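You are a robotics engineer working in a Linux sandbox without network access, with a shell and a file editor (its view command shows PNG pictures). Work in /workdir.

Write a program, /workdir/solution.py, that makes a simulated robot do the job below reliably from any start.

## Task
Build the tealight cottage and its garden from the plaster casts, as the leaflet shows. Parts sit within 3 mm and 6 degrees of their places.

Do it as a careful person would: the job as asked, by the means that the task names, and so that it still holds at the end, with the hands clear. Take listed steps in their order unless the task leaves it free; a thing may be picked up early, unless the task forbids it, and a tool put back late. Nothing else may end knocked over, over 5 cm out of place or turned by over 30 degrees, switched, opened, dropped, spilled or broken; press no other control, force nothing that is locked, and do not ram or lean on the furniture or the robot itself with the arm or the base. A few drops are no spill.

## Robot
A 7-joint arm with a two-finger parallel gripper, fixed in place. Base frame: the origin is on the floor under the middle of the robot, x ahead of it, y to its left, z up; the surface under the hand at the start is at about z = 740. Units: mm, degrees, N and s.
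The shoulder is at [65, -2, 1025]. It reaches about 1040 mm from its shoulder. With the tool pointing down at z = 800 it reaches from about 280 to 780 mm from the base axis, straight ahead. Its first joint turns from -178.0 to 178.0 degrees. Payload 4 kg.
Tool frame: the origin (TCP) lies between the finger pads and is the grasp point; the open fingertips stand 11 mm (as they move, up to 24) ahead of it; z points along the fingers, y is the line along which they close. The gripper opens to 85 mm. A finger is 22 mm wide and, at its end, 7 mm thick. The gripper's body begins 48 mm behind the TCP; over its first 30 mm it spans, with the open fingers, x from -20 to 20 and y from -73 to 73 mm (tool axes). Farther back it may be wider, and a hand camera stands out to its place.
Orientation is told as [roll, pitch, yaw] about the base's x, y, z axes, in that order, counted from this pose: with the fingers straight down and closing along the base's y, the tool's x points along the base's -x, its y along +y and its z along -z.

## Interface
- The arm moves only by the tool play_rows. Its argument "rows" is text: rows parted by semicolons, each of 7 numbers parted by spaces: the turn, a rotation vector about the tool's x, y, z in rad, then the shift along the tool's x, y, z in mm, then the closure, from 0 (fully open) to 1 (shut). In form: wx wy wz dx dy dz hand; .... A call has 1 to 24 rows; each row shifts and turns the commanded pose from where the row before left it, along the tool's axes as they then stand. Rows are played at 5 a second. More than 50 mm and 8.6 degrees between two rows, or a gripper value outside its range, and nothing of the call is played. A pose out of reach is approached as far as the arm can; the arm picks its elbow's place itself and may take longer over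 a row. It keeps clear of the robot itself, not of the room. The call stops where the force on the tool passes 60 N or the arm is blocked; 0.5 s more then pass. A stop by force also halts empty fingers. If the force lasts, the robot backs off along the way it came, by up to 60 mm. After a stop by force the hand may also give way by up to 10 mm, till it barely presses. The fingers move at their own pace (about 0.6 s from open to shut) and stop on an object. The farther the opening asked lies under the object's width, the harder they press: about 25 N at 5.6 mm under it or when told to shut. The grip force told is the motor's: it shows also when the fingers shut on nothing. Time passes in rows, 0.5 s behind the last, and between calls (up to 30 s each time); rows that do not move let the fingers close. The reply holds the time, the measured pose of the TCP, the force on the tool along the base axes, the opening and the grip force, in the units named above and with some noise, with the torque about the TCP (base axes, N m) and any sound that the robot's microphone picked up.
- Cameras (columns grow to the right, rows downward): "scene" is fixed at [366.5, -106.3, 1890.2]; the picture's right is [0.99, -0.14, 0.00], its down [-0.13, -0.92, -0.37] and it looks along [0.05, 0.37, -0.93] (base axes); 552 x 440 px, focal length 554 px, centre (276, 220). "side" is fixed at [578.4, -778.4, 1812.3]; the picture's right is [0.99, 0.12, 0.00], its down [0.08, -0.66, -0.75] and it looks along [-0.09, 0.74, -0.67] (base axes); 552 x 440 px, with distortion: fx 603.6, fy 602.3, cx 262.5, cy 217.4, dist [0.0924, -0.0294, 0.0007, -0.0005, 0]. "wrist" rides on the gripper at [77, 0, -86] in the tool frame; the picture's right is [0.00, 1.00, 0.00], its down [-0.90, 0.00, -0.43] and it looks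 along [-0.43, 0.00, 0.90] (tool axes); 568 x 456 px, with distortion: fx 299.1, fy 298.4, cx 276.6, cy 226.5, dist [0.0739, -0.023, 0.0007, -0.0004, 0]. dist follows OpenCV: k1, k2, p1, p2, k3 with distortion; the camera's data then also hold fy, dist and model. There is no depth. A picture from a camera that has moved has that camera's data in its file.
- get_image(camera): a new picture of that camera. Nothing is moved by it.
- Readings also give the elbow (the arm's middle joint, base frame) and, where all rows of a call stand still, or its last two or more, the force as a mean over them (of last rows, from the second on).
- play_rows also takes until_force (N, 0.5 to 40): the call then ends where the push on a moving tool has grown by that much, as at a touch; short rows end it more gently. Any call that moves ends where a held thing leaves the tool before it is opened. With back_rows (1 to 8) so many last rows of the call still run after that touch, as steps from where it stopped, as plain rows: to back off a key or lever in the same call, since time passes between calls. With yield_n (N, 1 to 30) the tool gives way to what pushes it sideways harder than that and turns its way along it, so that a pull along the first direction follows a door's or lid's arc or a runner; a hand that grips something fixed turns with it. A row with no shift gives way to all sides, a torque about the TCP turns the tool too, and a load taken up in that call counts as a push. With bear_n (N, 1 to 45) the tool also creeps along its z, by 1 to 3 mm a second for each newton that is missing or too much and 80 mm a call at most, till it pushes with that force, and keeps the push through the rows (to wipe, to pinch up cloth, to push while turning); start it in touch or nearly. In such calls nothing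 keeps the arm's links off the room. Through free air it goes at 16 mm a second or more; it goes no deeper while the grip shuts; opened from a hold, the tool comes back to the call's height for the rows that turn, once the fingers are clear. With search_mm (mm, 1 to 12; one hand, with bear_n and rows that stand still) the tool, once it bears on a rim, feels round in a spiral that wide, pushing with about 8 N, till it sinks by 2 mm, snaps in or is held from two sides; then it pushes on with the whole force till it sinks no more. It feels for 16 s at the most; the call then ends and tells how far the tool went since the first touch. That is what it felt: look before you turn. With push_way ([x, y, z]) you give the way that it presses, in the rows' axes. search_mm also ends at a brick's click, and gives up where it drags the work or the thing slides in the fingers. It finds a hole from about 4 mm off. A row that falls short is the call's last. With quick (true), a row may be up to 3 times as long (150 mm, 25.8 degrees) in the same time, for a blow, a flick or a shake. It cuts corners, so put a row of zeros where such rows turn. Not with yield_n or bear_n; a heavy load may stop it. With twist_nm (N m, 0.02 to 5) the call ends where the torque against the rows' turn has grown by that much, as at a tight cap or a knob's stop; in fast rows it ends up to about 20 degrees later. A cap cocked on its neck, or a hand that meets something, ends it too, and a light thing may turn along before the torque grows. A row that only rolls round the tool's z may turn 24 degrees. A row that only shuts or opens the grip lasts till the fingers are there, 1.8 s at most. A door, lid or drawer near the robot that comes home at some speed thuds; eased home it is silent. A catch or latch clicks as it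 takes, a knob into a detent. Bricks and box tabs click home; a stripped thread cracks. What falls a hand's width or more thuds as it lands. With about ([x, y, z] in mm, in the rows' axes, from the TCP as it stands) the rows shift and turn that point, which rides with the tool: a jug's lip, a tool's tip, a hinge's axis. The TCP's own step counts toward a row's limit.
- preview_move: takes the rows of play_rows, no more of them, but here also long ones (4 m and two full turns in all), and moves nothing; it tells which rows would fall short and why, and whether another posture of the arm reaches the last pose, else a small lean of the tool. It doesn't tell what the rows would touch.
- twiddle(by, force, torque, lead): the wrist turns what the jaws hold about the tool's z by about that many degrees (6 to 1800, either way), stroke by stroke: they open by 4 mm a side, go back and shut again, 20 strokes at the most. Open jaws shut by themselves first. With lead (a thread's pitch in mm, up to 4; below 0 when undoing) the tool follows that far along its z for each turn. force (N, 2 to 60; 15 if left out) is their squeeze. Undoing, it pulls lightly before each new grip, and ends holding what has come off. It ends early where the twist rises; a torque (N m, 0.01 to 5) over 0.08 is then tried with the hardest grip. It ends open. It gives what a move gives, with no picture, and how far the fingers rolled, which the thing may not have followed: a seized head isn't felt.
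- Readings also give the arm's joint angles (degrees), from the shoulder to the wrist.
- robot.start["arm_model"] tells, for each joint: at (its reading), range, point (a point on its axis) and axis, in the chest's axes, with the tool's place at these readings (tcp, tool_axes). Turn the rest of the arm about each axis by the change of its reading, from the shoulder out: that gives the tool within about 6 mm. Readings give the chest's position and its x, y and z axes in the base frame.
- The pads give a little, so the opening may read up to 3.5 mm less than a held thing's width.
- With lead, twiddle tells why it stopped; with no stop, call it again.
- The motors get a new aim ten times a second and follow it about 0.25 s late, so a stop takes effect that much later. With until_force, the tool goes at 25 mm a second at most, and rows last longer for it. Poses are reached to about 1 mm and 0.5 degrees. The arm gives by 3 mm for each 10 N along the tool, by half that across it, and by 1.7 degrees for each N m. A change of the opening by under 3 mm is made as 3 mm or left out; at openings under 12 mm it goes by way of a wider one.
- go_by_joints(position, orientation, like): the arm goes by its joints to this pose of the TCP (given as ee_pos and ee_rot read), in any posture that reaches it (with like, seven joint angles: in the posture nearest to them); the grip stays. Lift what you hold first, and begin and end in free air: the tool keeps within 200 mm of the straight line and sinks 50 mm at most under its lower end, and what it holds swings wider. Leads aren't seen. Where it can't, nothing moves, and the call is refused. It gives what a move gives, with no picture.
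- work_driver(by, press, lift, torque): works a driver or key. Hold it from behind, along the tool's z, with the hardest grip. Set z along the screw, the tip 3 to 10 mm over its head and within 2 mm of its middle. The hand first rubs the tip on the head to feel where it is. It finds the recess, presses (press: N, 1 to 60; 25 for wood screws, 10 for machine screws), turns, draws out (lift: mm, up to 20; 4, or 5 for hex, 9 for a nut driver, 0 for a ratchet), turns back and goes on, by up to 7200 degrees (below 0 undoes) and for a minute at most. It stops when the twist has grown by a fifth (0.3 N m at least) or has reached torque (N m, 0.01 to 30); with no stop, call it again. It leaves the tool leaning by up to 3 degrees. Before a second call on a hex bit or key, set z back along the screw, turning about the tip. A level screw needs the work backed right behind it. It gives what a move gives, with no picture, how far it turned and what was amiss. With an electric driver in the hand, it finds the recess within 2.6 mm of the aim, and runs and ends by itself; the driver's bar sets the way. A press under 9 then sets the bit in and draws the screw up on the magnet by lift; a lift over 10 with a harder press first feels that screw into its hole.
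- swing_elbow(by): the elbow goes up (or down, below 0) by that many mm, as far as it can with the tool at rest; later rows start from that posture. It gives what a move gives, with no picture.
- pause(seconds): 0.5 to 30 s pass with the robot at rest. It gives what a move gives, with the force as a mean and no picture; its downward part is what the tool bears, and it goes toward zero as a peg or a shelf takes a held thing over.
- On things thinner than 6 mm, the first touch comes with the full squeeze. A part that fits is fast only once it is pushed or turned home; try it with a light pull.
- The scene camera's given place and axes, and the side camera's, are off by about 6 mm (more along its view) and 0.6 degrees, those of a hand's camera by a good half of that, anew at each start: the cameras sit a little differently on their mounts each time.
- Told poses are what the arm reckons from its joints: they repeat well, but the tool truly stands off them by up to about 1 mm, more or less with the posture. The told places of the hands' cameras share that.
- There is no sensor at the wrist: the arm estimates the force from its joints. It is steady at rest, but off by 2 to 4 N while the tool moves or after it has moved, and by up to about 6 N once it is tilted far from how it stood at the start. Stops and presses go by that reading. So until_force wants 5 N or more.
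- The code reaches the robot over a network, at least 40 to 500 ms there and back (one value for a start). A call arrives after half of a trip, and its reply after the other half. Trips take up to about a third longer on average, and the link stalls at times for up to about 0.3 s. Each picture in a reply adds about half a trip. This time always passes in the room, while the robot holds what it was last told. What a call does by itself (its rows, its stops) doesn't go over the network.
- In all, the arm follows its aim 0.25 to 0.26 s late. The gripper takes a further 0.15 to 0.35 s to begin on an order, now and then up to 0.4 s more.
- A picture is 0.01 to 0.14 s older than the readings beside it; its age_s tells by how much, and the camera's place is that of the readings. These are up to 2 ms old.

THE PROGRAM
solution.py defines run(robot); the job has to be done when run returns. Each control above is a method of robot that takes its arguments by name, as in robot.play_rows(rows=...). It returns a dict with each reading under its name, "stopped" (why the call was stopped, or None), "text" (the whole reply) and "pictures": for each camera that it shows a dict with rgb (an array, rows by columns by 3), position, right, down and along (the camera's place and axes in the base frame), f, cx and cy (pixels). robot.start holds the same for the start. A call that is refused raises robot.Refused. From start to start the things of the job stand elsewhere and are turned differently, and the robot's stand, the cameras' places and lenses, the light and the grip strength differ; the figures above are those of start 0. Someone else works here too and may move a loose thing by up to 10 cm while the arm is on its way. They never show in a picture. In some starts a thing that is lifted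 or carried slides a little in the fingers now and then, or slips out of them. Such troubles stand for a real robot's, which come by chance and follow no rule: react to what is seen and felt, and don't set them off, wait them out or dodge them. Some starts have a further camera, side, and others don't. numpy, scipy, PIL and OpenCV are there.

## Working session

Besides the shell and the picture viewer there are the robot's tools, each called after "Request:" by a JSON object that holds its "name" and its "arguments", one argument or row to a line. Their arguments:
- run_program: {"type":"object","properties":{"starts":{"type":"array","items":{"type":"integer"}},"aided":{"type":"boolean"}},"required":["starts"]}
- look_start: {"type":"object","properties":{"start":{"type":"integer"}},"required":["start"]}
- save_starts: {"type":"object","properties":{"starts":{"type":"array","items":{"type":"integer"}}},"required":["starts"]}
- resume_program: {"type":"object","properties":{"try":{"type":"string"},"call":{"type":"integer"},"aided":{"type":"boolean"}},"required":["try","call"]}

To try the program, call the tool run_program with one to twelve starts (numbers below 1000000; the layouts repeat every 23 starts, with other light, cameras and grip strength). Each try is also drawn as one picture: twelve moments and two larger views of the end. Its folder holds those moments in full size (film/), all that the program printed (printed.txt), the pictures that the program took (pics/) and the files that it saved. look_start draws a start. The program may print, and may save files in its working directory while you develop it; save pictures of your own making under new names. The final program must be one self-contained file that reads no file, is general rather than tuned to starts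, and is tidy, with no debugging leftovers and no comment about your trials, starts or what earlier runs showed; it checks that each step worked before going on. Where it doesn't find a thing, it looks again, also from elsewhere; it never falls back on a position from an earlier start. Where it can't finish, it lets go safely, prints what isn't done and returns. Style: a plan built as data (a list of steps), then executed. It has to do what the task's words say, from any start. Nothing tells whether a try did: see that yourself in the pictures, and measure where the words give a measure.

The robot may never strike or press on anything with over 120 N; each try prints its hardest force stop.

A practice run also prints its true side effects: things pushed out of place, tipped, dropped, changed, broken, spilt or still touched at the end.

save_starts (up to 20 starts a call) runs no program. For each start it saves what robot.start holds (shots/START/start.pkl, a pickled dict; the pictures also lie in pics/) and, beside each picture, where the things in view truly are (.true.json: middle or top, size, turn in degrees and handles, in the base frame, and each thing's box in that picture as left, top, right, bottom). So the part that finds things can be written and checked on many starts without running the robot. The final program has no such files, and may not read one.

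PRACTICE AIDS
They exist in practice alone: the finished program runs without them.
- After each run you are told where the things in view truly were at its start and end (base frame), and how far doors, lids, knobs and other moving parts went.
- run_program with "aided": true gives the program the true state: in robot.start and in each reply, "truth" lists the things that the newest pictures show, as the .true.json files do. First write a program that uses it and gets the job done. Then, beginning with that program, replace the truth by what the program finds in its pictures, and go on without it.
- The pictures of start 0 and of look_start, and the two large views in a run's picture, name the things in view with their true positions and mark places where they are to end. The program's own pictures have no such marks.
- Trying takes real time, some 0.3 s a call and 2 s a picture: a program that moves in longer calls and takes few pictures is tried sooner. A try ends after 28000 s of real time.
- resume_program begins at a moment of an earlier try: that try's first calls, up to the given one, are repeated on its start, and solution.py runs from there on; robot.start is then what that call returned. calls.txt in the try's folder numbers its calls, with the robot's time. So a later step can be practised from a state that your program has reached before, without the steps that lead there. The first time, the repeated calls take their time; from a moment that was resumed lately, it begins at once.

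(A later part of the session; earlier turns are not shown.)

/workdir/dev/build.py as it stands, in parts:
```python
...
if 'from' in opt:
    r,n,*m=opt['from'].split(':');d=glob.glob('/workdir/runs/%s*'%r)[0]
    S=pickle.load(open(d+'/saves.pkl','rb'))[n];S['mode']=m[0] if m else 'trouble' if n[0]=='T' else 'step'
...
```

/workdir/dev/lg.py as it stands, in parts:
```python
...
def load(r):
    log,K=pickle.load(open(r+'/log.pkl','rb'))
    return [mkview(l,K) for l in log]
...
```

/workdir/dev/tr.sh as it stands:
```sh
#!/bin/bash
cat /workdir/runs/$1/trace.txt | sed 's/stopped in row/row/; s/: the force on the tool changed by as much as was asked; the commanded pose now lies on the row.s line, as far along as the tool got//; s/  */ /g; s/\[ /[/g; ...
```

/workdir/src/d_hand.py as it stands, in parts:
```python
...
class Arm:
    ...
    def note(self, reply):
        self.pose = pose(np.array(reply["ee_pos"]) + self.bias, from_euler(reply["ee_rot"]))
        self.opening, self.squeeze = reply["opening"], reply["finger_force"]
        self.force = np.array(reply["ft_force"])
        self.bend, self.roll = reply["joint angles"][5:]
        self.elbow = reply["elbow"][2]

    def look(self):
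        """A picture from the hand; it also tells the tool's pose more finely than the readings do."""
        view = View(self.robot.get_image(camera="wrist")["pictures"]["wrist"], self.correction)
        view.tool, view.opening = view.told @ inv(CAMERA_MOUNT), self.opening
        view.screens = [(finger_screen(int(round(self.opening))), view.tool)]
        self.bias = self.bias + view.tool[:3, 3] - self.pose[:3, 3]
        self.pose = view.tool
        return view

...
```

```bash
cd /workdir && dev/tr.sh 028_start20 | awk '/^STEP front right post/,/^STEP back right/' | cut -c1-200 | grep -v '^slot' | head -90
```

```text
STEP front right post @111
[16/36] pin post 0.94 [24. 52. 60. 43.] [-1.4 -0.8 -0. -0. 0. 169.8]
grasp True 0.3 17.8 lean 0 0 tips 0 0
[17/37] between 0.81 [0.23 0.34 -0.03 0.01 0.02 -0.45] [-0.08 -0.15 -0.46 -0.09 -0.11 0.12]
opening 17.9 18.6 [0.6 0.1 0.4]
SLID [-0. -0. 13.8] [0. 0. 0.]
[18/38] hold 0.56 [0.29 -0.08 0.09 0.17 0. -0.05] 0.06 0.21 [-0. -0. 13.8]
elbow 9 6
[19/39] hold 0.68 [0.42 -0.06 0.13 0.15 0. -0.06] 0.40 0.57 [-0. -0. 1.]
base 0.97 [-0.34 0.12 0.04 -0.03 0.01 0.01]
miss [0.61 1.17 13.55] [0.22 0.13 -0.31] stray 1.33
[20/40] hold 0.61 [0.41 -0.11 0.13 0.16 0. -0.06] 0.40 0.56 [0. 0. 1.]
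base 0.98 [0.13 -0.11 -0.07 0. -0. 0.01]
miss [-0.1 -0.52 -0.24] [0.61 -0.13 0.19] stray 0.55
[21/41] hold 0.65 [0.4 -0.08 0.13 0.17 -0. -0.05] 0.40 0.55 [0. 0. 1.]
base 0.98 [0.07 0.11 -0.12 -0.03 0.01 -0.02]
miss [-0.49 -0.18 -0.83] [-0.13 -0.48 0.14] stray 0.51
[22/42] hold 0.61 [0.39 -0.04 0.13 0.11 -0. -0.05] 0.40 0.56 [-0. -0. 1.]
base 0.97 [-0.02 0.02 0.31 0.01 0.03 0.02]
miss [-0.27 0.58 0.32] [-0.73 0.5 0.17] stray 0.66
[23/43] hold 0.63 [0.42 -0.05 0.14 0.1 -0. -0.05] 0.39 0.56 [0. 0. 1.]
base 0.98 [0.07 -0.04 -0.2 0.01 -0.02 0.01]
miss [0.22 0.07 0.92] [0.08 -0.08 0.15] stray 0.23
pressed row 7 [0.8 0.3 -0.8] [0.5 0.1 8.82] depth 8.8
[24/44] hold 0.71 [0.39 0. 0.13 0.1 -0.01 -0.04] 0.44 0.56 [-0. -0. 1.]
base 0.98 [-0.05 -0.09 0.09 -0.01 0.01 -0.02]
miss [0.24 -0.02 1.83] [0.1 -0.08 0.15] stray 0.25
[25/45] hold 0.79 [0.41 -0.03 0.13 0.16 0.07 -0.05] 0.50 0.63 [-0. 0. 1.]
base 0.98 [0.27 0.21 0.01 -0.01 -0.01 0.]
miss [0.53 -0.24 -0.71] [0.09 0.69 0.15] stray 0.57
[26/46] hold 0.67 [0.38 0. 0.13 0.07 -0. -0.03] 0.46 0.57 [0. 0. 1.]
base 0.97 [-0.16 -0.1 0.06 -0. 0.01 0.03]
miss [-0.32 0.7 0.51] [-0.19 -0.48 0.17] stray 0.77
[27/47] hold 0.7 [0.37 -0.04 0.13 0.14 -0. -0.05] 0.45 0.55 [-0. 0. 1.]
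base 0.97 [-0.21 0. -0.12 -0.01 -0. -0.01]
miss [-0.16 -0.24 -0.17] [-0.66 0.5 0.16] stray 0.29
pressed row 7 [0.3 -0.5 -0.4] [0.34 -0.42 8.63] depth 8.8
[28/48] hold 0.66 [0.35 -0.03 0.12 0.12 -0. -0.04] 0.44 0.55 [-0. 0. 1.]
base 0.98 [0.2 -0.02 -0.08 -0. 0.01 0.]
miss [0.04 -0.58 2.15] [-0.65 0.48 0.17] stray 0.56
[29/49] hold 0.67 [0.38 -0.03 0.13 0.14 -0. -0.04] 0.44 0.55 [-0. 0. 1.]
base 0.97 [-0.21 0.1 -0.12 0.01 -0.01 -0.01]
miss [0.1 -0.47 -0.45] [-0.65 0.49 0.17] stray 0.47
[30/50] hold 0.82 [0.45 0.01 0.13 0.11 0.07 -0.04] 0.49 0.63 [-0. 0. 1.]
base 0.98 [-0.02 -0.06 0.17 0. -0.01 -0.02]
miss [0.59 -0.01 -0.24] [0.43 0.39 0.17] stray 0.58
[31/51] hold 0.67 [0.39 -0.01 0.13 0.09 -0. -0.03] 0.43 0.55 [-0. 0. 1.]
base 0.97 [0.06 0.07 -0.06 0. -0.02 0.02]
miss [-0.44 0.81 -0.31] [0.76 0.01 0.19] stray 0.91
[32/52] hold 0.72 [0.38 -0. 0.13 0.11 -0. -0.04] 0.45 0.56 [0. 0. 1.]
base 0.98 [0.02 -0.01 0.01 -0.01 0.02 -0.01]
miss [-0.44 0.14 0.07] [0.32 -0.61 0.13] stray 0.45
[33/53] hold 0.7 [0.41 -0.02 0.14 0.17 -0. -0.04] 0.45 0.57 [-0. -0. 1.]
base 0.97 [0.26 -0.05 0.07 -0.01 0.01 0.02]
miss [-0.16 -0.33 -0.28] [0.07 0.26 0.17] stray 0.37
pressed row 8 [1.6 -1. -1.7] [0.01 0.37 8.73] depth 8.8
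[34/54] hold 0.73 [0.36 0.01 0.13 0.05 -0.01 -0.01] 0.47 0.55 [-0. -0. 1.]
base 0.97 [-0.15 -0.12 -0.2 0.01 0.01 -0.01]
miss [0.14 0.43 1.77] [-0.32 -0.12 0.19] stray 0.46
[35/55] hold 0.7 [0.36 -0.01 0.14 0.12 -0.01 -0.02] 0.47 0.55 [-0. -0. 1.]
base 0.98 [-0.3 0.2 0.25 -0. -0. -0.]
miss [-0.17 -0.61 -0.24] [-0.27 -0.16 0.19] stray 0.63
[36/56] hold 0.86 [0.42 0.01 0.13 0.02 0.07 -0.] 0.51 0.63 [0. -0. 1.]
base 0.98 [0.48 -0.01 0.15 0.01 -0.01 -0.]
miss [0.85 0.12 -0.01] [0.28 -0.51 0.16] stray 0.87
[37/57] hold 0.74 [0.36 -0. 0.13 0.07 -0.01 -0.01] 0.46 0.55 [0. 0. 1.]
base 0.98 [0.05 -0.36 -0.2 -0. 0.01 -0.01]
miss [-0.37 -0.08 -0.19] [0.31 -0.59 0.14] stray 0.37
[38/58] hold 0.73 [0.37 0.01 0.13 0.02 0.03 0.01] 0.49 0.59 [-0. -0. 1.]
base 0.98 [-0.5 0.03 0.07 0.01 -0.01 0.01]
miss [0.38 0.35 -0.14] [0.43 0.54 0.16] stray 0.50
[39/59] hold 0.72 [0.37 0.01 0.13 0.04 -0.01 -0.] 0.46 0.55 [0. -0. 1.]
base 0.97 [0.12 0.54 -0.15 0.01 -0. 0.]
miss [-0.45 0.33 -0.27] [-0.26 -0.56 0.11] stray 0.55
pressed row 6 [0.7 -0.2 0.1] [0.15 -0.88 8.62] depth 8.8
TROUBLE it does not go in T0 @174
SLID [-0. 0. 2.] [0. 0. -0.]
[40/60] hold 0.81 [-0.09 -0.03 -0.01 0. -0.02 0.] 0.05 0.50 [-0. 0. 2.]
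elbow 12 7
base 0.96 [0.2 0.04 -0.3 0.11 0.1 0.05]
elbow 11 6
stock 3 [('window wall', 590.0, 354.0, 0), ('door wall', 550.0, 356.0, 0), ('side wall', 510.0, 358.0, 0), ('side wall', 470.0, 359.0, 0), ('fence', 430.0, 361.0, 0), ('fence', 390.0, 363.0, 0), ('gab
[41/77] pin post 0.81 [27. 20. 35. 40.] [-0.7 0.7 -0. 0. 0. -104.8]
elbow 17 5
[42/78] pin post 0.83 [80. 43. 22. 58.] [0.1 -0. 0. 0. 0. 0.4]
elbow 20 5
[43/79] pin post 0.85 [143. 94. 39. 87.] [0.1 0. 0. -0. -0. -0.5]
grasp True 0.0 17.8 lean 0 0 tips 0 0
[44/80] between 0.77 [-0.21 -0.3 0. -0.01 -0.02 -0.06] [0.29 -0.1 0.38 0.08 0.04 0.1]
opening 17.9 17.0 [0.8 0.2 0.]
```

```bash
cd /workdir && python3 dev/sh.py 028_start21 3 560 48 49 55 58 67 76
```

```text
(no output)
```

View /workdir/view/a.png

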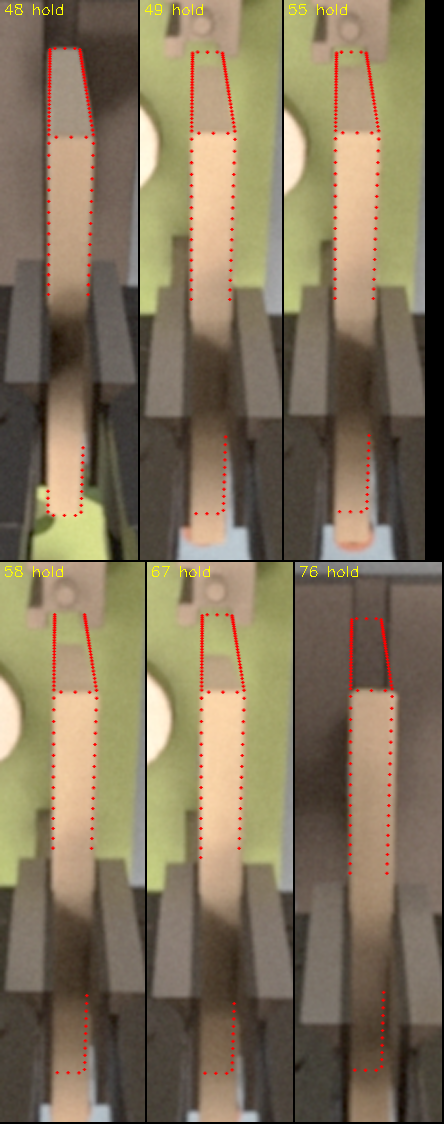

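```bash
cd /workdir && dev/tr.sh 028_start22 | awk '/^STEP left wall/,/^STEP right wall/' | cut -c1-200 | grep -v '^slot\|^guide\|^base\|^elbow' | head -70; for s in 19 20 22 27 29; do echo == $s; dev/tr.sh 028_start$s | grep -B3 'TROUBLE the part is not in the hand' | cut -c1-150; done
```

```text
STEP left wall @313
[65/96] pin side wall 0.95 [40.] [-0.1 0. 0. -0. -0. -0.]
grasp True 0.2 6.85 lean 0 0 tips 0 0
[66/97] between 0.89 [0.16 0.07 0.02 0. -0. 0.02] [-1.19 0.35 0.5 0.75 0.64 0.03]
opening 6.9 18.1 [1.3 2.2 3.6]
STOP @330 row 6: the held thing left the tool; the commanded pose is now the measured one
TROUBLE the arm stopped: row 6: the held thing left the tool; the commanded pose is now the measured one T1 @330
stock 7 [('door wall', 289.0, 467.0, 0), ('side wall', 264.0, 436.0, 0), ('side wall', 237.0, 406.0, 0), ('fence', 211.0, 376.0, 0), ('fence', 185.0, 346.0, 0), ('chimney pot', 762.0, 217.0, 0), ('chi
[67/116] pin side wall 0.66 [17.] [-0.6 -0.3 0. -0. 0. -0.2]
grasp True 0.2 6.85 lean 0 0 tips 0 0
[68/117] between 0.59 [0.11 0.27 0. -0. -0. 0.] [-0.01 0.68 -0.1 0.35 -0.04 -0.12]
opening 6.9 18.6 [0.8 -0.7 1.1]
SLID [-0. -0. 3.5] [0. -0. 0.]
[69/118] hold 0.5 [0. 0.18 -0. -0.08 0. 0.07] 0.09 0.25 [-0. -0. 3.5]
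[70/119] hold 0.7 [-0.05 0.15 -0.02 -0.12 -0. 0.07] 0.32 0.34 [-0. 0. 3.7]
[71/119] guide front left post 0.96 [-0.27 -0.01 0.]
[72/119] guide back left post 0.85 [-0.26 0.07 0.]
miss [0.67 0.53 14.45] [-0.25 -0.04 0.27] stray 0.84
[73/120] hold 0.63 [-0.01 0.14 -0.01 -0.08 -0. 0.06] 0.34 0.37 [-0. -0. 3.7]
[74/120] guide front left post 0.81 [-0.19 -0. 0.]
[75/120] guide back left post 0.85 [-0.25 0.09 0.]
miss [0.44 0.17 0.55] [0.26 -0.29 -0.21] stray 0.55
[76/121] hold 0.68 [-0.01 0.13 -0.01 -0.07 0. 0.06] 0.29 0.40 [-0. 0. 3.7]
[77/121] guide front left post 0.84 [-0.14 -0.01 0.]
[78/121] guide back left post 0.7 [-0.18 0.4 -0.]
miss [-0.76 -0.12 -0.84] [0.03 -1.05 -0.25] stray 0.84
[79/122] hold 0.65 [-0.05 0.15 -0.02 -0.09 -0. 0.07] 0.40 0.40 [-0. -0. 3.7]
[80/122] guide front left post 0.99 [-0.17 -0. 0.]
[81/122] guide back left post 0.8 [-0.23 0.19 -0.]
miss [1.01 -0.03 0.21] [-0.31 -0.61 0.13] stray 1.00
[82/123] hold 0.69 [-0.05 0.15 -0.02 -0.09 -0.01 0.07] 0.38 0.38 [0. 0. -0.5]
[83/123] guide front left post 0.84 [-0.16 -0.01 0.]
[84/123] guide back left post 0.79 [-0.19 0.06 0.]
miss [-0.22 0.21 0.17] [0.01 0.32 0.13] stray 0.31
pressed row 8 [0.9 0.5 1.8] [-0.48 0.59 52.37] depth 56
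[85/124] hold 0.68 [0. 0.14 -0.01 -0.1 -0.01 0.07] 0.26 0.32 [-0. 0. 3.]
[86/124] guide front left post 0.84 [-0.16 -0. 0.]
[87/124] guide back left post 0.83 [-0.19 0.19 -0.]
miss [-0.07 -0.28 1.59] [0.01 0.29 0.13] stray 0.34
[88/125] hold 0.64 [-0. 0.15 -0.01 -0.1 -0. 0.07] 0.32 0.32 [0. -0. -0.2]
[89/125] guide front left post 0.83 [-0.16 -0.01 0.]
[90/125] guide back left post 0.71 [-0.38 0.04 0.]
miss [0.2 1.07 1.58] [0.34 -0.05 0.29] stray 1.11
[91/126] hold 0.72 [0.02 0.15 -0. -0.1 0. 0.07] 0.26 0.35 [-0. 0. 3.]
[92/126] guide front left post 0.79 [-0.16 -0. 0.]
[93/126] guide back left post 0.81 [-0.27 0.1 0.]
miss [0.08 -1.22 -1.2] [0.26 -0.06 -0.33] stray 1.23
[94/127] hold 0.7 [-0.01 0.15 -0.01 -0.09 -0. 0.07] 0.28 0.34 [-0. 0. 2.7]
[95/127] guide front left post 0.77 [-0.16 -0.01 0.]
[96/127] guide back left post 0.51 [-0.3 -0.05 0.]
miss [-0.03 0.76 -1.16] [-0.23 -0.27 0.28] stray 0.82
[97/128] hold 0.68 [-0.04 0.15 -0.01 -0.09 -0.01 0.07] 0.28 0.31 [-0. -0. 3.]
[98/128] guide front left post 0.86 [-0.1 -0. 0.]
[99/128] guide back left post 0.74 [-0.13 0.14 -0.]
miss [-0.15 0.01 0.03] [0.44 0.19 -0.17] stray 0.20
pressed row 8 [0.7 0.2 1.6] [-0.65 0.52 51.73] depth 56
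[100/129] hold 0.74 [0.01 0.15 -0. -0.09 -0. 0.07] 0.49 0.49 [-0. -0. 0.2]
[101/129] guide front left post 0.88 [-0.07 -0. 0.]
[102/129] guide back left post 0.74 [-0.12 0.15 -0.]
miss [-0.19 -0.2 1.96] [0.44 0.37 -0.16] stray 0.35
[103/130] hold 0.68 [0.01 0.16 0.01 -0.1 0. 0.07] 0.50 0.50 [-0. -0. 0.2]
[104/130] guide front left post 0.67 [-0.16 -0.01 0.]
[105/130] guide back left post 0.71 [-0.16 0.14 0.]
miss [-0.34 -0.21 0.59] [-0.67 0.21 -0.2] stray 0.55
[106/131] hold 0.72 [0.01 0.16 0. -0.12 -0. 0.08] 0.48 0.48 [-0. -0. 0.2]
[107/131] guide front left post 0.84 [-0.11 -0.01 0.]
[108/131] guide back left post 0.67 [-0.14 0.13 0.]
miss [-0.25 0.62 0.28] [0.28 0.03 -0.17] stray 0.66
[109/132] hold 0.67 [0. 0.17 0. -0.12 0.01 0.09] 0.50 0.50 [0. 0. 0.]
[110/132] guide front left post 0.92 [-0.22 -0. 0.]
== 19
miss [0.1 -0.55 1.64] [0.55 0.37 -0.03] stray 0.54
pressed row 6 [-0.8 0.1 -1.6] [-0.44 0.11 19.24] depth 22.3
[164/118] hold 0.41 [0.19 -0.02 0.02 -0.01 0. -0.16] 0.16 0.16 [0. -0. 0.5]
TROUBLE the part is not in the hand as expected T0 @438
== 20
opening 17.9 17.6 [-0.8 0.3 0.1]
SLID [-0.9 0. 10.5] [0. -10. -10.]
[132/136] hold 0.42 [0.06 -0.26 0.04 0. 0.02 -0.03] 0.08 0.15 [-0.9 0. 10.5]
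TROUBLE the part is not in the hand as expected T1 @465
== 22
STOP @155 row 1: the held thing left the tool; the commanded pose is now the measured one
opening 17.9 18.7 [-0.6 1. 2.]
[33/52] hold 0.16 [-0.05 -0.01 -0.02 -0.02 0.01 0.] 0.12 0.13 [-0. 0. -1.2]
TROUBLE the part is not in the hand as expected T0 @160
--
[126/137] guide back left post 0.24 [-0.06 0.05 -0.]
miss [-1.08 -0.23 -0.01] [0.34 0.18 0.31] stray 1.09
[127/138] hold 0.39 [-0. 0.2 -0. -0.03 0. 0.07] 0.25 0.25 [0. 0. -0.2]
TROUBLE the part is not in the hand as expected T2 @433
== 27
miss [0.12 0.36 1.01] [1.13 -0.87 0.07] stray 0.37
pressed row 6 [1.8 -1. 0.5] [1.12 0.71 10.42] depth 8.8
[44/63] hold 0.36 [-0.2 0.35 -0.06 -0.13 0.02 0.05] 0.32 0.36 [0.1 -0. -0.7]
TROUBLE the part is not in the hand as expected T0 @199
== 29
[132/120] between 0.48 [-0.29 0.09 -0.02 0. -0. 0.11] [0.11 -0.88 0.9 -1.6 -0.57 -0.76]
opening 18.0 15.6 [-0.7 -2.5 0.9]
[133/121] hold 0.33 [0.06 -0.02 0.01 -0.03 -0.01 0.04] 0.14 0.18 [-0.8 0. -4.4]
TROUBLE the part is not in the hand as expected T1 @382
```

```bash
cd /workdir && dev/tr.sh 028_start25 | awk '/^STEP right fir/,0' | cut -c1-200 | grep -v '^slot\|^guide\|^base\|^elbow' | head -70; dev/tr.sh 028_start23 | awk '/^STEP front right post/,0' | cut -c1-250 | grep -v '^slot\|^guide\|^base\|^elbow\|^miss' | head -70; ls runs/028_start25 runs/028_start25/film
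```

```text
STEP right fir @596
[243/183] pin fir 0.08 [-20.] [-0.1 -0.8 0. 0. -0. -0.]
[244/183] pin fir 0.07 [-20.] [0.9 -2. 0. -0. -0. 0.]
[245/184] pin fir 0.08 [-30.] [0.4 -0.1 -0. 0. 0. -0.]
[246/184] pin fir 0.07 [-30.] [0.9 -1.3 0. -0. 0. 0.]
[247/185] pin fir 0.08 [-41.] [0.4 -0.1 -0. -0. 0. -0.]
[248/185] pin fir 0.08 [-40.] [0.4 0.1 -0. 0. 0. -0.]
[249/186] pin fir 0.08 [-55.] [0.3 0.1 -0. -0. -0. -0.]
[250/186] pin fir 0.08 [-55.] [0.3 0.2 0. -0. -0. -0.]
TROUBLE the fir is not where it was T0 @608
stock 7 [('fir', 747.0, -380.0, 0)]
[251/201] pin fir 0.93 [30.] [0.8 -1.5 -0. -0. 0. 0.2]
grasp True 1.4 30 lean 20 20 tips 0 0
[252/202] between 0.73 [-0.01 0.19 0.05 0. 0. -0.01] [0.15 0. -1.04 -0.31 -0.34 -0.17]
opening 30.0 15.3 [-1.5 -0.6 -0.6]
[253/203] hold 0.7 [-0.24 -0.02 -0.09 0. 0. 0.] 0.58 0.59 [-0.1 0. -0.7]
[254/204] hold 0.64 [-0.16 -0.06 -0.07 -0.03 0.01 0.01] 0.53 0.53 [-0.2 -0. -0.5]
miss [0.52 1.34 13.29] [0.11 0. 0.32] stray 1.45
[255/205] hold 0.66 [-0.11 -0.08 -0.05 -0.04 0. 0.02] 0.51 0.53 [0. 0. -0.8]
miss [0.04 0.41 0.54] [-0.35 0.64 0.46] stray 0.42
[256/206] hold 0.63 [-0.11 -0.08 -0.04 -0.02 0. 0.01] 0.53 0.55 [0. 0. -0.8]
miss [0.08 -0.55 -0.1] [0.55 0.49 0.08] stray 0.57
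[257/207] hold 0.63 [-0.12 -0.04 -0.05 -0.02 0.01 0.01] 0.56 0.56 [-0.2 -0. -0.5]
miss [-0.32 0.23 -0.01] [-0.08 0.58 -0.22] stray 0.41
[258/208] hold 0.63 [-0.13 -0.07 -0.05 -0.03 0. 0.01] 0.53 0.54 [-0.2 0. -0.7]
miss [0.28 0.22 -0.15] [-0.19 -0.12 -0.2] stray 0.37
[259/209] hold 0.63 [-0.13 -0.09 -0.05 -0.02 0. 0.01] 0.53 0.54 [0. -0. -0.7]
miss [-0.16 -0.11 0.49] [-0.09 -0.6 0.29] stray 0.19
pressed row 6 [0.7 -0.5 -0.5] [0.28 0.04 7.5] depth 7.8
[260/210] hold 0.63 [-0.08 -0.16 -0.04 -0.05 0. 0.02] 0.51 0.54 [0. -0. -0.8]
miss [-0.28 -0.12 1.65] [-0.15 -0.6 0.3] stray 0.30
[261/211] hold 0.65 [-0.08 -0.17 -0.04 -0.05 0. 0.02] 0.52 0.55 [-0.1 -0. -0.7]
miss [0.2 -0.27 -0.01] [-0.5 -0.02 0.45] stray 0.34
[262/212] hold 0.64 [-0.14 -0.14 -0.06 -0.04 0. 0.02] 0.52 0.55 [-0.3 -0. -0.7]
miss [0.3 0.04 -0.43] [-0.22 -0.1 -0.2] stray 0.31
[263/213] hold 0.63 [-0.08 -0.17 -0.05 -0.06 0.01 0.02] 0.51 0.55 [-0.1 -0. -0.7]
miss [0.06 -0.16 -0.24] [-0.31 -0.58 -0.18] stray 0.18
pressed row 6 [-0.1 -0.1 -0.9] [0.39 0.08 7.17] depth 7.8
SLID [-0. -0. -1.] [0. 20. 21.]
[264/214] hold 0.79 [0. 0.04 -0.01 0.09 0.01 -0.03] 0.49 0.54 [-0. -0. -1.]
miss [0.6 -0.1 2.53] [-0.16 -0.6 -0.23] stray 0.64
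[265/215] hold 0.74 [0. 0.06 -0.02 0.1 0. -0.04] 0.54 0.54 [0. 0. 0.]
miss [0.11 -0.24 1.26] [0.08 -0.1 0.2] stray 0.27
[266/216] hold 0.76 [0.01 0.05 -0.02 0.1 0. -0.04] 0.55 0.55 [0. 0. 0.]
miss [-0.59 0.82 0.02] [0.56 -0.17 0.04] stray 1.00
[267/217] hold 0.82 [0.02 0.05 -0.01 0.1 0. -0.04] 0.53 0.53 [0. 0. 0.]
miss [-0.02 -0.59 -0.44] [-0.81 0.07 0.56] stray 0.58
[268/218] hold 0.78 [0.01 0.04 -0.01 0.08 0. -0.03] 0.56 0.56 [0. 0. 0.]
miss [0.17 0.29 0.49] [0.05 0.89 -0.3] stray 0.34
[269/219] hold 0.75 [0.01 0.05 -0.01 0.08 0. -0.03] 0.53 0.53 [0. 0. 0.]
miss [-0.59 0.03 -0.42] [-0.31 0.5 0.36] stray 0.60
pressed row 6 [0.7 -0.5 0.] [0.88 -0.41 8.05] depth 7.8
[270/220] hold 0.75 [-0. 0.05 -0.01 0.11 0. -0.04] 0.53 0.53 [0. 0. 0.]
miss [0.65 -0.63 1.26] [-0.39 -0.24 0.36] stray 0.91
[271/221] hold 0.77 [-0.01 0.05 -0.02 0.09 0. -0.03] 0.55 0.55 [0. 0. 0.]
miss [-0.47 0.21 1.01] [-0.81 0.32 0.51] stray 0.53
[272/222] hold 0.82 [-0.01 0.05 -0.02 0.11 0. -0.04] 0.53 0.53 [0. 0. 0.]
miss [0.19 0.02 -0.02] [0.53 -0.41 0.01] stray 0.21
pressed row 6 [0.3 0.1 -0.9] [0.04 0.13 7.89] depth 7.8
TROUBLE it does not go in T1 @705
[273/223] hold 0.81 [-0.1 0.06 -0.05 0.09 0.02 -0.03] 0.56 0.56 [0. 0. 0.]
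TROUBLE the arm stopped: fell short T2 @745
TROUBLE the arm stopped: fell short T3 @764
cpu 98
STEP front right post @120
[22/41] pin post 0.89 [49. 33. 31. 42.] [1.3 0.7 -0. -0. 0. 9.3]
[23/42] pin post 0.89 [85. 54. 40. 71.] [-0. 0. -0.1 -0. -0. 0.]
[24/43] pin post 0.87 [142. 91. 64. 115.] [0. 0. -0.1 -0. -0. 0.2]
grasp True 0.2 17.8 lean 0 0 tips 0 0
[25/44] between 0.76 [0.01 0.09 -0.01 -0. 0. 0.02] [0.48 0.53 0.48 0.05 -0.01 0.04]
opening 18.0 17.9 [0.1 0.6 -0.7]
STOP @136 row 8: the held thing left the tool; the commanded pose is now the measured one
TROUBLE the arm stopped: row 8: the held thing left the tool; the commanded pose is now the measured one T0 @136
stock 6 [('window wall', 321.0, 463.0, 0), ('door wall', 293.0, 434.0, 0), ('side wall', 265.0, 406.0, 0), ('side wall', 236.0, 378.0, 0), ('fence', 208.0, 350.0, 0), ('fence', 180.0, 321.0, 0), ('gable', 188.0, 497.0, 0), ('chimney pot', 568.0, 205.
[26/61] pin post 0.72 [54. 40. 35. 51.] [1.4 0. -0. 0. 0. -5.9]
[27/62] pin post 0.81 [67. 32. 57. 93.] [-0.1 -0.2 -0. 0. 0. -88.7]
[28/63] pin post 0.8 [161. 127. 49. 84.] [-0.1 -0. -0. -0. 0. 0.4]
grasp True 0.4 17.8 lean 10 10 tips 0 0
[29/64] between 0.77 [0.01 0.03 0. -0. 0.01 0.29] [-0.37 0.3 -0.07 0.02 0.2 0.02]
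opening 18.0 19.1 [0. 2.2 0.3]
[30/65] hold 0.79 [-0.01 0.25 -0.01 0.3 -0. -0.03] 0.40 0.40 [0. 0. 0.]
[31/66] hold 0.87 [-0.01 0.27 -0.01 0.28 0.01 -0.03] 0.46 0.46 [0. 0. 0.]
[32/67] hold 0.81 [-0.02 0.3 0.01 0.18 -0.01 -0.02] 0.45 0.45 [0. 0. 0.]
pressed None [-2.4 0.9 -1.3] [0.16 0.57 0.43] depth 8.8
[33/68] verify front right post 0.91 [0.18 0.39 -0.12 0.29 -0.03 -0.27] [80. 69. 30. 37.]
STEP back right post @203
[34/69] pin post 0.83 [39. 39. 26. 29.] [1.1 -0.4 -0. 0. -0. 78.9]
[35/70] pin post 0.9 [65. 47. 57. 71.] [0.1 -0. -0.1 0. -0. -91.]
[36/71] pin post 0.88 [115. 90. 64. 98.] [-0.1 -0. 0. 0. -0. -0.2]
[37/72] pin post 0.87 [157. 123. 72. 112.] [0. 0.1 0.1 0. -0. -0.2]
grasp True 0.4 17.8 lean 10 10 tips 0 0
[38/73] between 0.73 [0.07 -0.09 -0.02 0. -0. -0.02] [0.09 0.01 -0.15 0.11 -0.24 0.1]
opening 18.0 18.7 [0.3 0.8 -1.4]
[39/74] hold 0.68 [-0.04 0.14 -0.01 0.07 -0.01 -0.03] 0.34 0.34 [0. 0. 0.]
[40/75] hold 0.69 [-0.08 0.15 -0.02 0.05 0.01 -0.01] 0.35 0.35 [0. 0. 0.]
[41/76] hold 0.73 [0.05 0.16 0.02 0.03 0.01 -0.01] 0.41 0.41 [0. 0. 0.]
[42/77] hold 0.71 [-0.04 0.16 -0. 0.04 0. -0.01] 0.38 0.38 [0. 0. 0.]
[43/78] hold 0.73 [-0.08 0.17 -0.01 0.03 0.01 -0.01] 0.34 0.34 [0. 0. 0.]
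[44/79] hold 0.79 [-0.08 0.16 -0.01 0.02 0. -0.01] 0.38 0.38 [0. 0. 0.]
[45/80] hold 0.69 [-0.06 0.18 -0.02 0.02 0.01 -0.01] 0.38 0.38 [0. 0. 0.]
pressed None [1.8 1.5 -1.4] [0.07 0.51 0.57] depth 8.8
[46/81] verify back right post 0.95 [-0.02 0.11 0.32 0.12 0.05 0.33] [48. 39. 20. 29.]
STEP back left post @240
[47/82] pin post 0.93 [128. 50. 50. 128.] [-0. -0.8 -0.1 -1.2 -1.2 -90.]
[48/83] pin post 0.93 [180. 202. 96. 67.] [-0. -0. 0.1 0. 0. 90.]
[49/84] pin post 0.92 [325. 143. 118. 295.] [-0.1 0.1 0. 0. 0. -0.]
grasp False 4.5 17.8 lean 30 60 tips 90 0
[50/85] between 0.73 [-0.03 -0.09 0.04 0.15 0. -0.] [0.03 0.26 0.15 -0.08 0.34 -0.]
opening 18.0 18.7 [2. 2. -0.4]
[51/86] hold 0.59 [0.03 0.1 0.02 0.07 -0. -0.06] 0.48 0.48 [0. 0. 0.]
[52/87] hold 0.83 [0.19 0.31 0.02 0.05 0.01 -0.03] 0.64 0.64 [0.2 0. 0.1]
TROUBLE the arm stopped: fell short T1 @267
TROUBLE it found no way there; nothing moved T2 @272
TROUBLE it found no way there; nothing moved T3 @277
TROUBLE it found no way there; nothing moved T4 @282
cpu 87
runs/028_start25:
calls.pkl
calls.txt
film
film.png
log.pkl
pics
printed.txt
saves.pkl
shows.pkl
solution.py
trace.txt

runs/028_start25/film:
00_0s.png
01_51s.png
02_92s.png
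03_166s.png
04_238s.png
05_370s.png
06_510s.png
07_738s.png
08_865s.png
09_1064s.png
10_1251s.png
11_1464s.png
```

```bash
cd /workdir && cat > dev/cl.py <<'E'
# python3 dev/cl.py run from to : calls
import sys,pickle,glob,numpy as np
d=glob.glob('/workdir/runs/%s*'%sys.argv[1])[0];c=pickle.load(open(d+'/calls.pkl','rb'))
for i in range(int(sys.argv[2]),min(int(sys.argv[3]),len(c))):
    n,k,r=c[i]
    if n=='get_image': print(i+1,'img');continue
    print(i+1,n,len(k.get('rows','').split(';')),{a:b for a,b in k.items() if a!='rows'},np.round(r['ee_pos']),np.round(r['ee_rot']),np.round(r['joint angles']),round(r['opening'],1),r['stopped'])
    if len(sys.argv)>4: print('   ',r['text'][:int(sys.argv[4])].replace('\n',' | '))
E
python3 dev/cl.py 028_start23 250 285; python3 dev/cl.py 028_start23 265 267 600; python3 dev/cl.py 028_start25 725 770 | grep -v img
```

```text
251 img
252 play_rows 1 {} [130. 447. 768.] [  0.  30. -31.] [ 51.  46. -15. 112. -44.  29. 128.] 18.0 None
253 play_rows 1 {} [130. 447. 768.] [  0.  30. -31.] [ 51.  46. -15. 112. -44.  29. 128.] 18.0 None
254 play_rows 1 {} [130. 447. 768.] [  0.  30. -31.] [ 51.  46. -15. 112. -44.  29. 128.] 18.0 None
255 play_rows 1 {} [130. 447. 768.] [  0.  30. -31.] [ 51.  46. -15. 112. -44.  29. 128.] 18.0 None
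256 play_rows 9 {} [130. 448. 798.] [  0.  30. -31.] [ 52.  42. -12. 112. -43.  34. 125.] 18.0 None
257 img
258 play_rows 23 {} [108. 457. 898.] [  7.   6. -22.] [ 84.  25.   4. 106.  -9.  42.  83.] 18.0 None
259 play_rows 23 {} [ 66. 474. 897.] [  7. -39. -10.] [107.  41.  -8.  91.  43.  72.  36.] 18.0 None
260 play_rows 23 {} [ 44. 480. 822.] [  0. -60.   0.] [109.  63. -21.  82.  62.  93.  24.] 18.0 None
261 swing_elbow 1 {'by': 25} [ 44. 480. 823.] [  0. -60.   0.] [109.  63. -21.  82.  62.  93.  24.] 18.0 None
262 img
263 play_rows 6 {} [ 44. 480. 812.] [  0. -60.  -0.] [109.  65. -21.  81.  62.  93.  23.] 18.0 None
264 play_rows 13 {'until_force': 6.0} [ 44. 481. 799.] [  0. -60.   0.] [108.  66. -23.  81.  64.  93.  22.] 18.0 None
265 play_rows 1 {} [ 44. 481. 798.] [  0. -60.   0.] [108.  66. -23.  81.  64.  93.  22.] 29.3 None
266 play_rows 1 {} [ 44. 481. 798.] [  0. -60.   0.] [108.  66. -23.  81.  64.  93.  22.] 29.3 None
267 play_rows 14 {} [-51. 480. 854.] [  0. -60.   0.] [108.  72. -47.  67.  74. 118.  21.] 29.3 None
268 play_rows 3 {} [-51. 480. 854.] [  0. -60.   0.] [108.  72. -47.  67.  74. 117.  21.] 29.3 None
269 play_rows 1 {} [-50. 480. 854.] [  0. -60.   0.] [108.  72. -47.  67.  74. 117.  21.] 41.1 None
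270 play_rows 1 {} [-50. 480. 854.] [  0. -60.   0.] [108.  72. -47.  67.  74. 117.  21.] 41.1 None
271 play_rows 12 {} [-51. 480. 870.] [  0. -60.   0.] [109.  70. -46.  67.  72. 117.  22.] 41.1 None
272 play_rows 3 {} [-51. 480. 869.] [  0. -60.   0.] [109.  70. -46.  67.  72. 117.  22.] 41.1 None
273 play_rows 1 {} [-51. 480. 869.] [  0. -60.   0.] [109.  70. -46.  67.  72. 117.  22.] 53.2 None
274 play_rows 1 {} [-51. 480. 869.] [  0. -60.   0.] [109.  70. -46.  67.  72. 117.  22.] 53.2 None
275 play_rows 12 {} [-51. 480. 884.] [  0. -60.   0.] [109.  68. -45.  68.  71. 118.  24.] 53.2 None
276 play_rows 3 {} [-51. 480. 884.] [  0. -60.   0.] [109.  68. -45.  67.  71. 118.  24.] 53.2 None
277 play_rows 1 {} [-51. 480. 884.] [  0. -60.  -0.] [109.  69. -45.  67.  71. 118.  24.] 65.1 None
278 play_rows 1 {} [-51. 480. 884.] [  0. -60.  -0.] [109.  69. -45.  67.  71. 118.  24.] 65.1 None
279 play_rows 11 {} [-51. 480. 899.] [  0. -60.  -0.] [110.  67. -43.  67.  70. 118.  25.] 65.1 None
280 play_rows 3 {} [-51. 480. 899.] [  0. -60.  -0.] [110.  67. -43.  67.  70. 118.  25.] 65.1 None
281 play_rows 1 {} [-51. 480. 899.] [  0. -60.  -0.] [110.  67. -43.  67.  70. 118.  25.] 77.2 None
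282 play_rows 1 {} [-51. 480. 899.] [  0. -60.  -0.] [110.  67. -43.  67.  70. 118.  25.] 77.2 None
283 play_rows 11 {} [-51. 480. 906.] [  0. -60.  -0.] [110.  66. -43.  67.  69. 118.  26.] 77.2 None
266 play_rows 1 {} [ 44. 481. 798.] [  0. -60.   0.] [108.  66. -23.  81.  64.  93.  22.] 29.3 None
    clock: 574.0 | ee_pos: [43.5, 480.8, 798.2] | ee_rot: [0.2, -59.7, 0.1] | ft_force: [1.5, 1.6, -2.1] | mean force: [1.54, 1.65, -1.97] | ft_torque: [-0.01, 0.04, -0.1] | opening: 29.3 | finger_force: 0.1 | joint angles: [108.3, 66.5, -22.6, 80.8, 63.7, 93.3, 21.5] | elbow: [-55.1, 367.2, 1194.9] | joints allow a turn about the tool's z of: [0.0, -160.0] | chest position: [0.1, 0.2, 1024.8] | chest axes: [[1.0, 0.0, 0.0], [0.0, 1.0, 0.0], [0.0, 0.0, 1.0]]
267 play_rows 14 {} [-51. 480. 854.] [  0. -60.   0.] [108.  72. -47.  67.  74. 118.  21.] 29.3 None
    clock: 576.7 | ee_pos: [-50.7, 480.4, 853.6] | ee_rot: [0.2, -59.7, 0.1] | ft_force: [0.0, 0.5, -1.4] | ft_torque: [-0.05, -0.01, -0.07] | opening: 29.3 | finger_force: 0.0 | joint angles: [108.2, 72.4, -47.2, 67.3, 73.8, 117.5, 21.2] | elbow: [-58.0, 381.8, 1157.1] | out of reach, approached as far as the arm can: row 10 (row 10: the arm would meet the robot's body; short by 8.0 mm and 0.0 degrees) | joints allow a turn about the tool's z of: [0.0, -150.0] | chest position: [0.1, 0.2, 1024.8] | chest axes: [[1.0, 0.0, 0.0], [0.0, 1.0, 0.0], [0.0, 0.0, 1.0]]
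727 play_rows 12 {} [ 323.  123. 1051.] [  -0.   26. -155.] [-84. -50. -36. 126. -52.  93.  79.] 85.1 None
728 swing_elbow 1 {'by': 134} [ 323.  123. 1051.] [  -0.   26. -155.] [-84. -50. -36. 126. -52.  93.  79.] 85.1 None
730 play_rows 12 {} [ 381.  384. 1049.] [   0.   25. -130.] [-83. -60. -62.  99. -77.  97.  61.] 85.1 None
731 swing_elbow 1 {'by': 217} [ 381.  383. 1049.] [   0.   25. -130.] [-80. -53. -69.  99. -71.  88.  58.] 85.1 None
733 play_rows 10 {} [ 514.  211. 1050.] [  -0.   25. -155.] [-104.  -50.  -72.   99.  -69.   85.   58.] 85.1 None
734 swing_elbow 1 {'by': 159} [ 514.  211. 1050.] [  -0.   25. -155.] [-121.  -14. -132.   99.  -21.   47.   21.] 85.1 None
736 play_rows 10 {} [ 560.    0. 1050.] [  -0.   26. -180.] [-139.  -16. -123.  100.  -25.   48.   25.] 85.1 None
737 swing_elbow 1 {'by': 21} [ 560.    0. 1050.] [  -0.   26. -180.] [-152.  -12. -141.  100.  -16.   46.   18.] 85.1 None
739 play_rows 10 {} [ 513. -211. 1051.] [  0.  26. 156.] [-160.  -18. -118.   99.  -28.   50.   28.] 85.1 None
740 swing_elbow 1 {'by': 25} [ 513. -211. 1051.] [  0.  25. 156.] [-174.  -13. -137.  100.  -18.   46.   19.] 85.1 None
742 play_rows 10 {} [ 381. -382. 1050.] [ -0.  25. 130.] [-176.  -34.  -89.   99.  -52.   65.   47.] 85.1 None
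743 swing_elbow 1 {'by': 77} [ 381. -382. 1050.] [ -0.  25. 130.] [-176.  -34.  -89.   99.  -52.   65.   46.] 85.1 None
745 play_rows 11 {} [ 381. -382. 1050.] [ -0.  25. 130.] [-176.  -34.  -89.   99.  -52.   65.   46.] 85.1 None
746 play_rows 3 {} [ 381. -382. 1050.] [ -0.  25. 130.] [-176.  -34.  -89.   99.  -52.   65.   46.] 85.1 None
747 play_rows 1 {} [ 381. -382. 1050.] [ -0.  25. 130.] [-176.  -34.  -89.   99.  -52.   65.   46.] 85.1 None
748 play_rows 1 {} [ 381. -382. 1050.] [ -0.  25. 130.] [-176.  -34.  -89.   99.  -52.   65.   46.] 85.1 None
749 play_rows 2 {} [ 381. -382. 1050.] [ -0.  25. 130.] [-176.  -34.  -89.   99.  -52.   65.   46.] 85.1 None
750 play_rows 1 {} [ 381. -382. 1050.] [ -0.  25. 130.] [-176.  -34.  -89.   99.  -52.   65.   46.] 85.1 None
751 play_rows 1 {} [ 381. -382. 1050.] [ -0.  25. 130.] [-176.  -34.  -89.   99.  -52.   65.   46.] 85.1 None
752 play_rows 9 {} [ 235. -302. 1051.] [  0.  25. 120.] [-150.  -30.  -54.  120.  -44.   63.   51.] 85.1 None
753 swing_elbow 1 {'by': 61} [ 235. -302. 1051.] [  0.  25. 120.] [-109.  -14.  -37.  120.  -17.   47.   20.] 85.1 None
755 play_rows 11 {} [ 363. -174. 1049.] [  0.  25. 150.] [-92. -16. -46. 120. -24.  49.  27.] 85.1 None
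756 swing_elbow 1 {'by': 21} [ 363. -174. 1049.] [  0.  25. 150.] [-79. -13. -38. 120. -17.  46.  19.] 85.1 None
758 play_rows 11 {} [ 409.    0. 1050.] [   0.   26. -180.] [-82. -25. -53. 120. -38.  57.  44.] 85.1 None
759 swing_elbow 1 {'by': 43} [ 409.    0. 1050.] [   0.   26. -180.] [-82. -25. -53. 120. -38.  57.  44.] 85.1 None
761 play_rows 11 {} [ 363.  176. 1051.] [  -0.   26. -150.] [-84. -50. -47. 120. -59.  90.  73.] 85.1 None
762 swing_elbow 1 {'by': 157} [ 363.  176. 1051.] [  -0.   26. -150.] [-84. -50. -47. 120. -59.  90.  73.] 85.1 None
764 play_rows 11 {} [ 269.  280. 1051.] [   0.   26. -127.] [-80. -65. -36. 120. -64. 116.  86.] 85.1 None
765 play_rows 3 {} [ 269.  280. 1051.] [  -0.   26. -127.] [-80. -65. -36. 120. -64. 116.  86.] 85.1 None
766 play_rows 1 {} [ 269.  280. 1051.] [  -0.   26. -127.] [-80. -65. -36. 120. -64. 116.  86.] 85.1 None
767 play_rows 1 {} [ 269.  280. 1051.] [  -0.   26. -127.] [-80. -65. -36. 120. -64. 116.  86.] 85.1 None
768 play_rows 2 {} [ 269.  280. 1049.] [  -0.   26. -127.] [-80. -65. -36. 120. -64. 116.  87.] 85.1 None
```

```bash
cd /workdir && python3 dev/sh.py 028_start25 3 420 v209 v213 v222 259 263 272
```

```text
(no output)
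```

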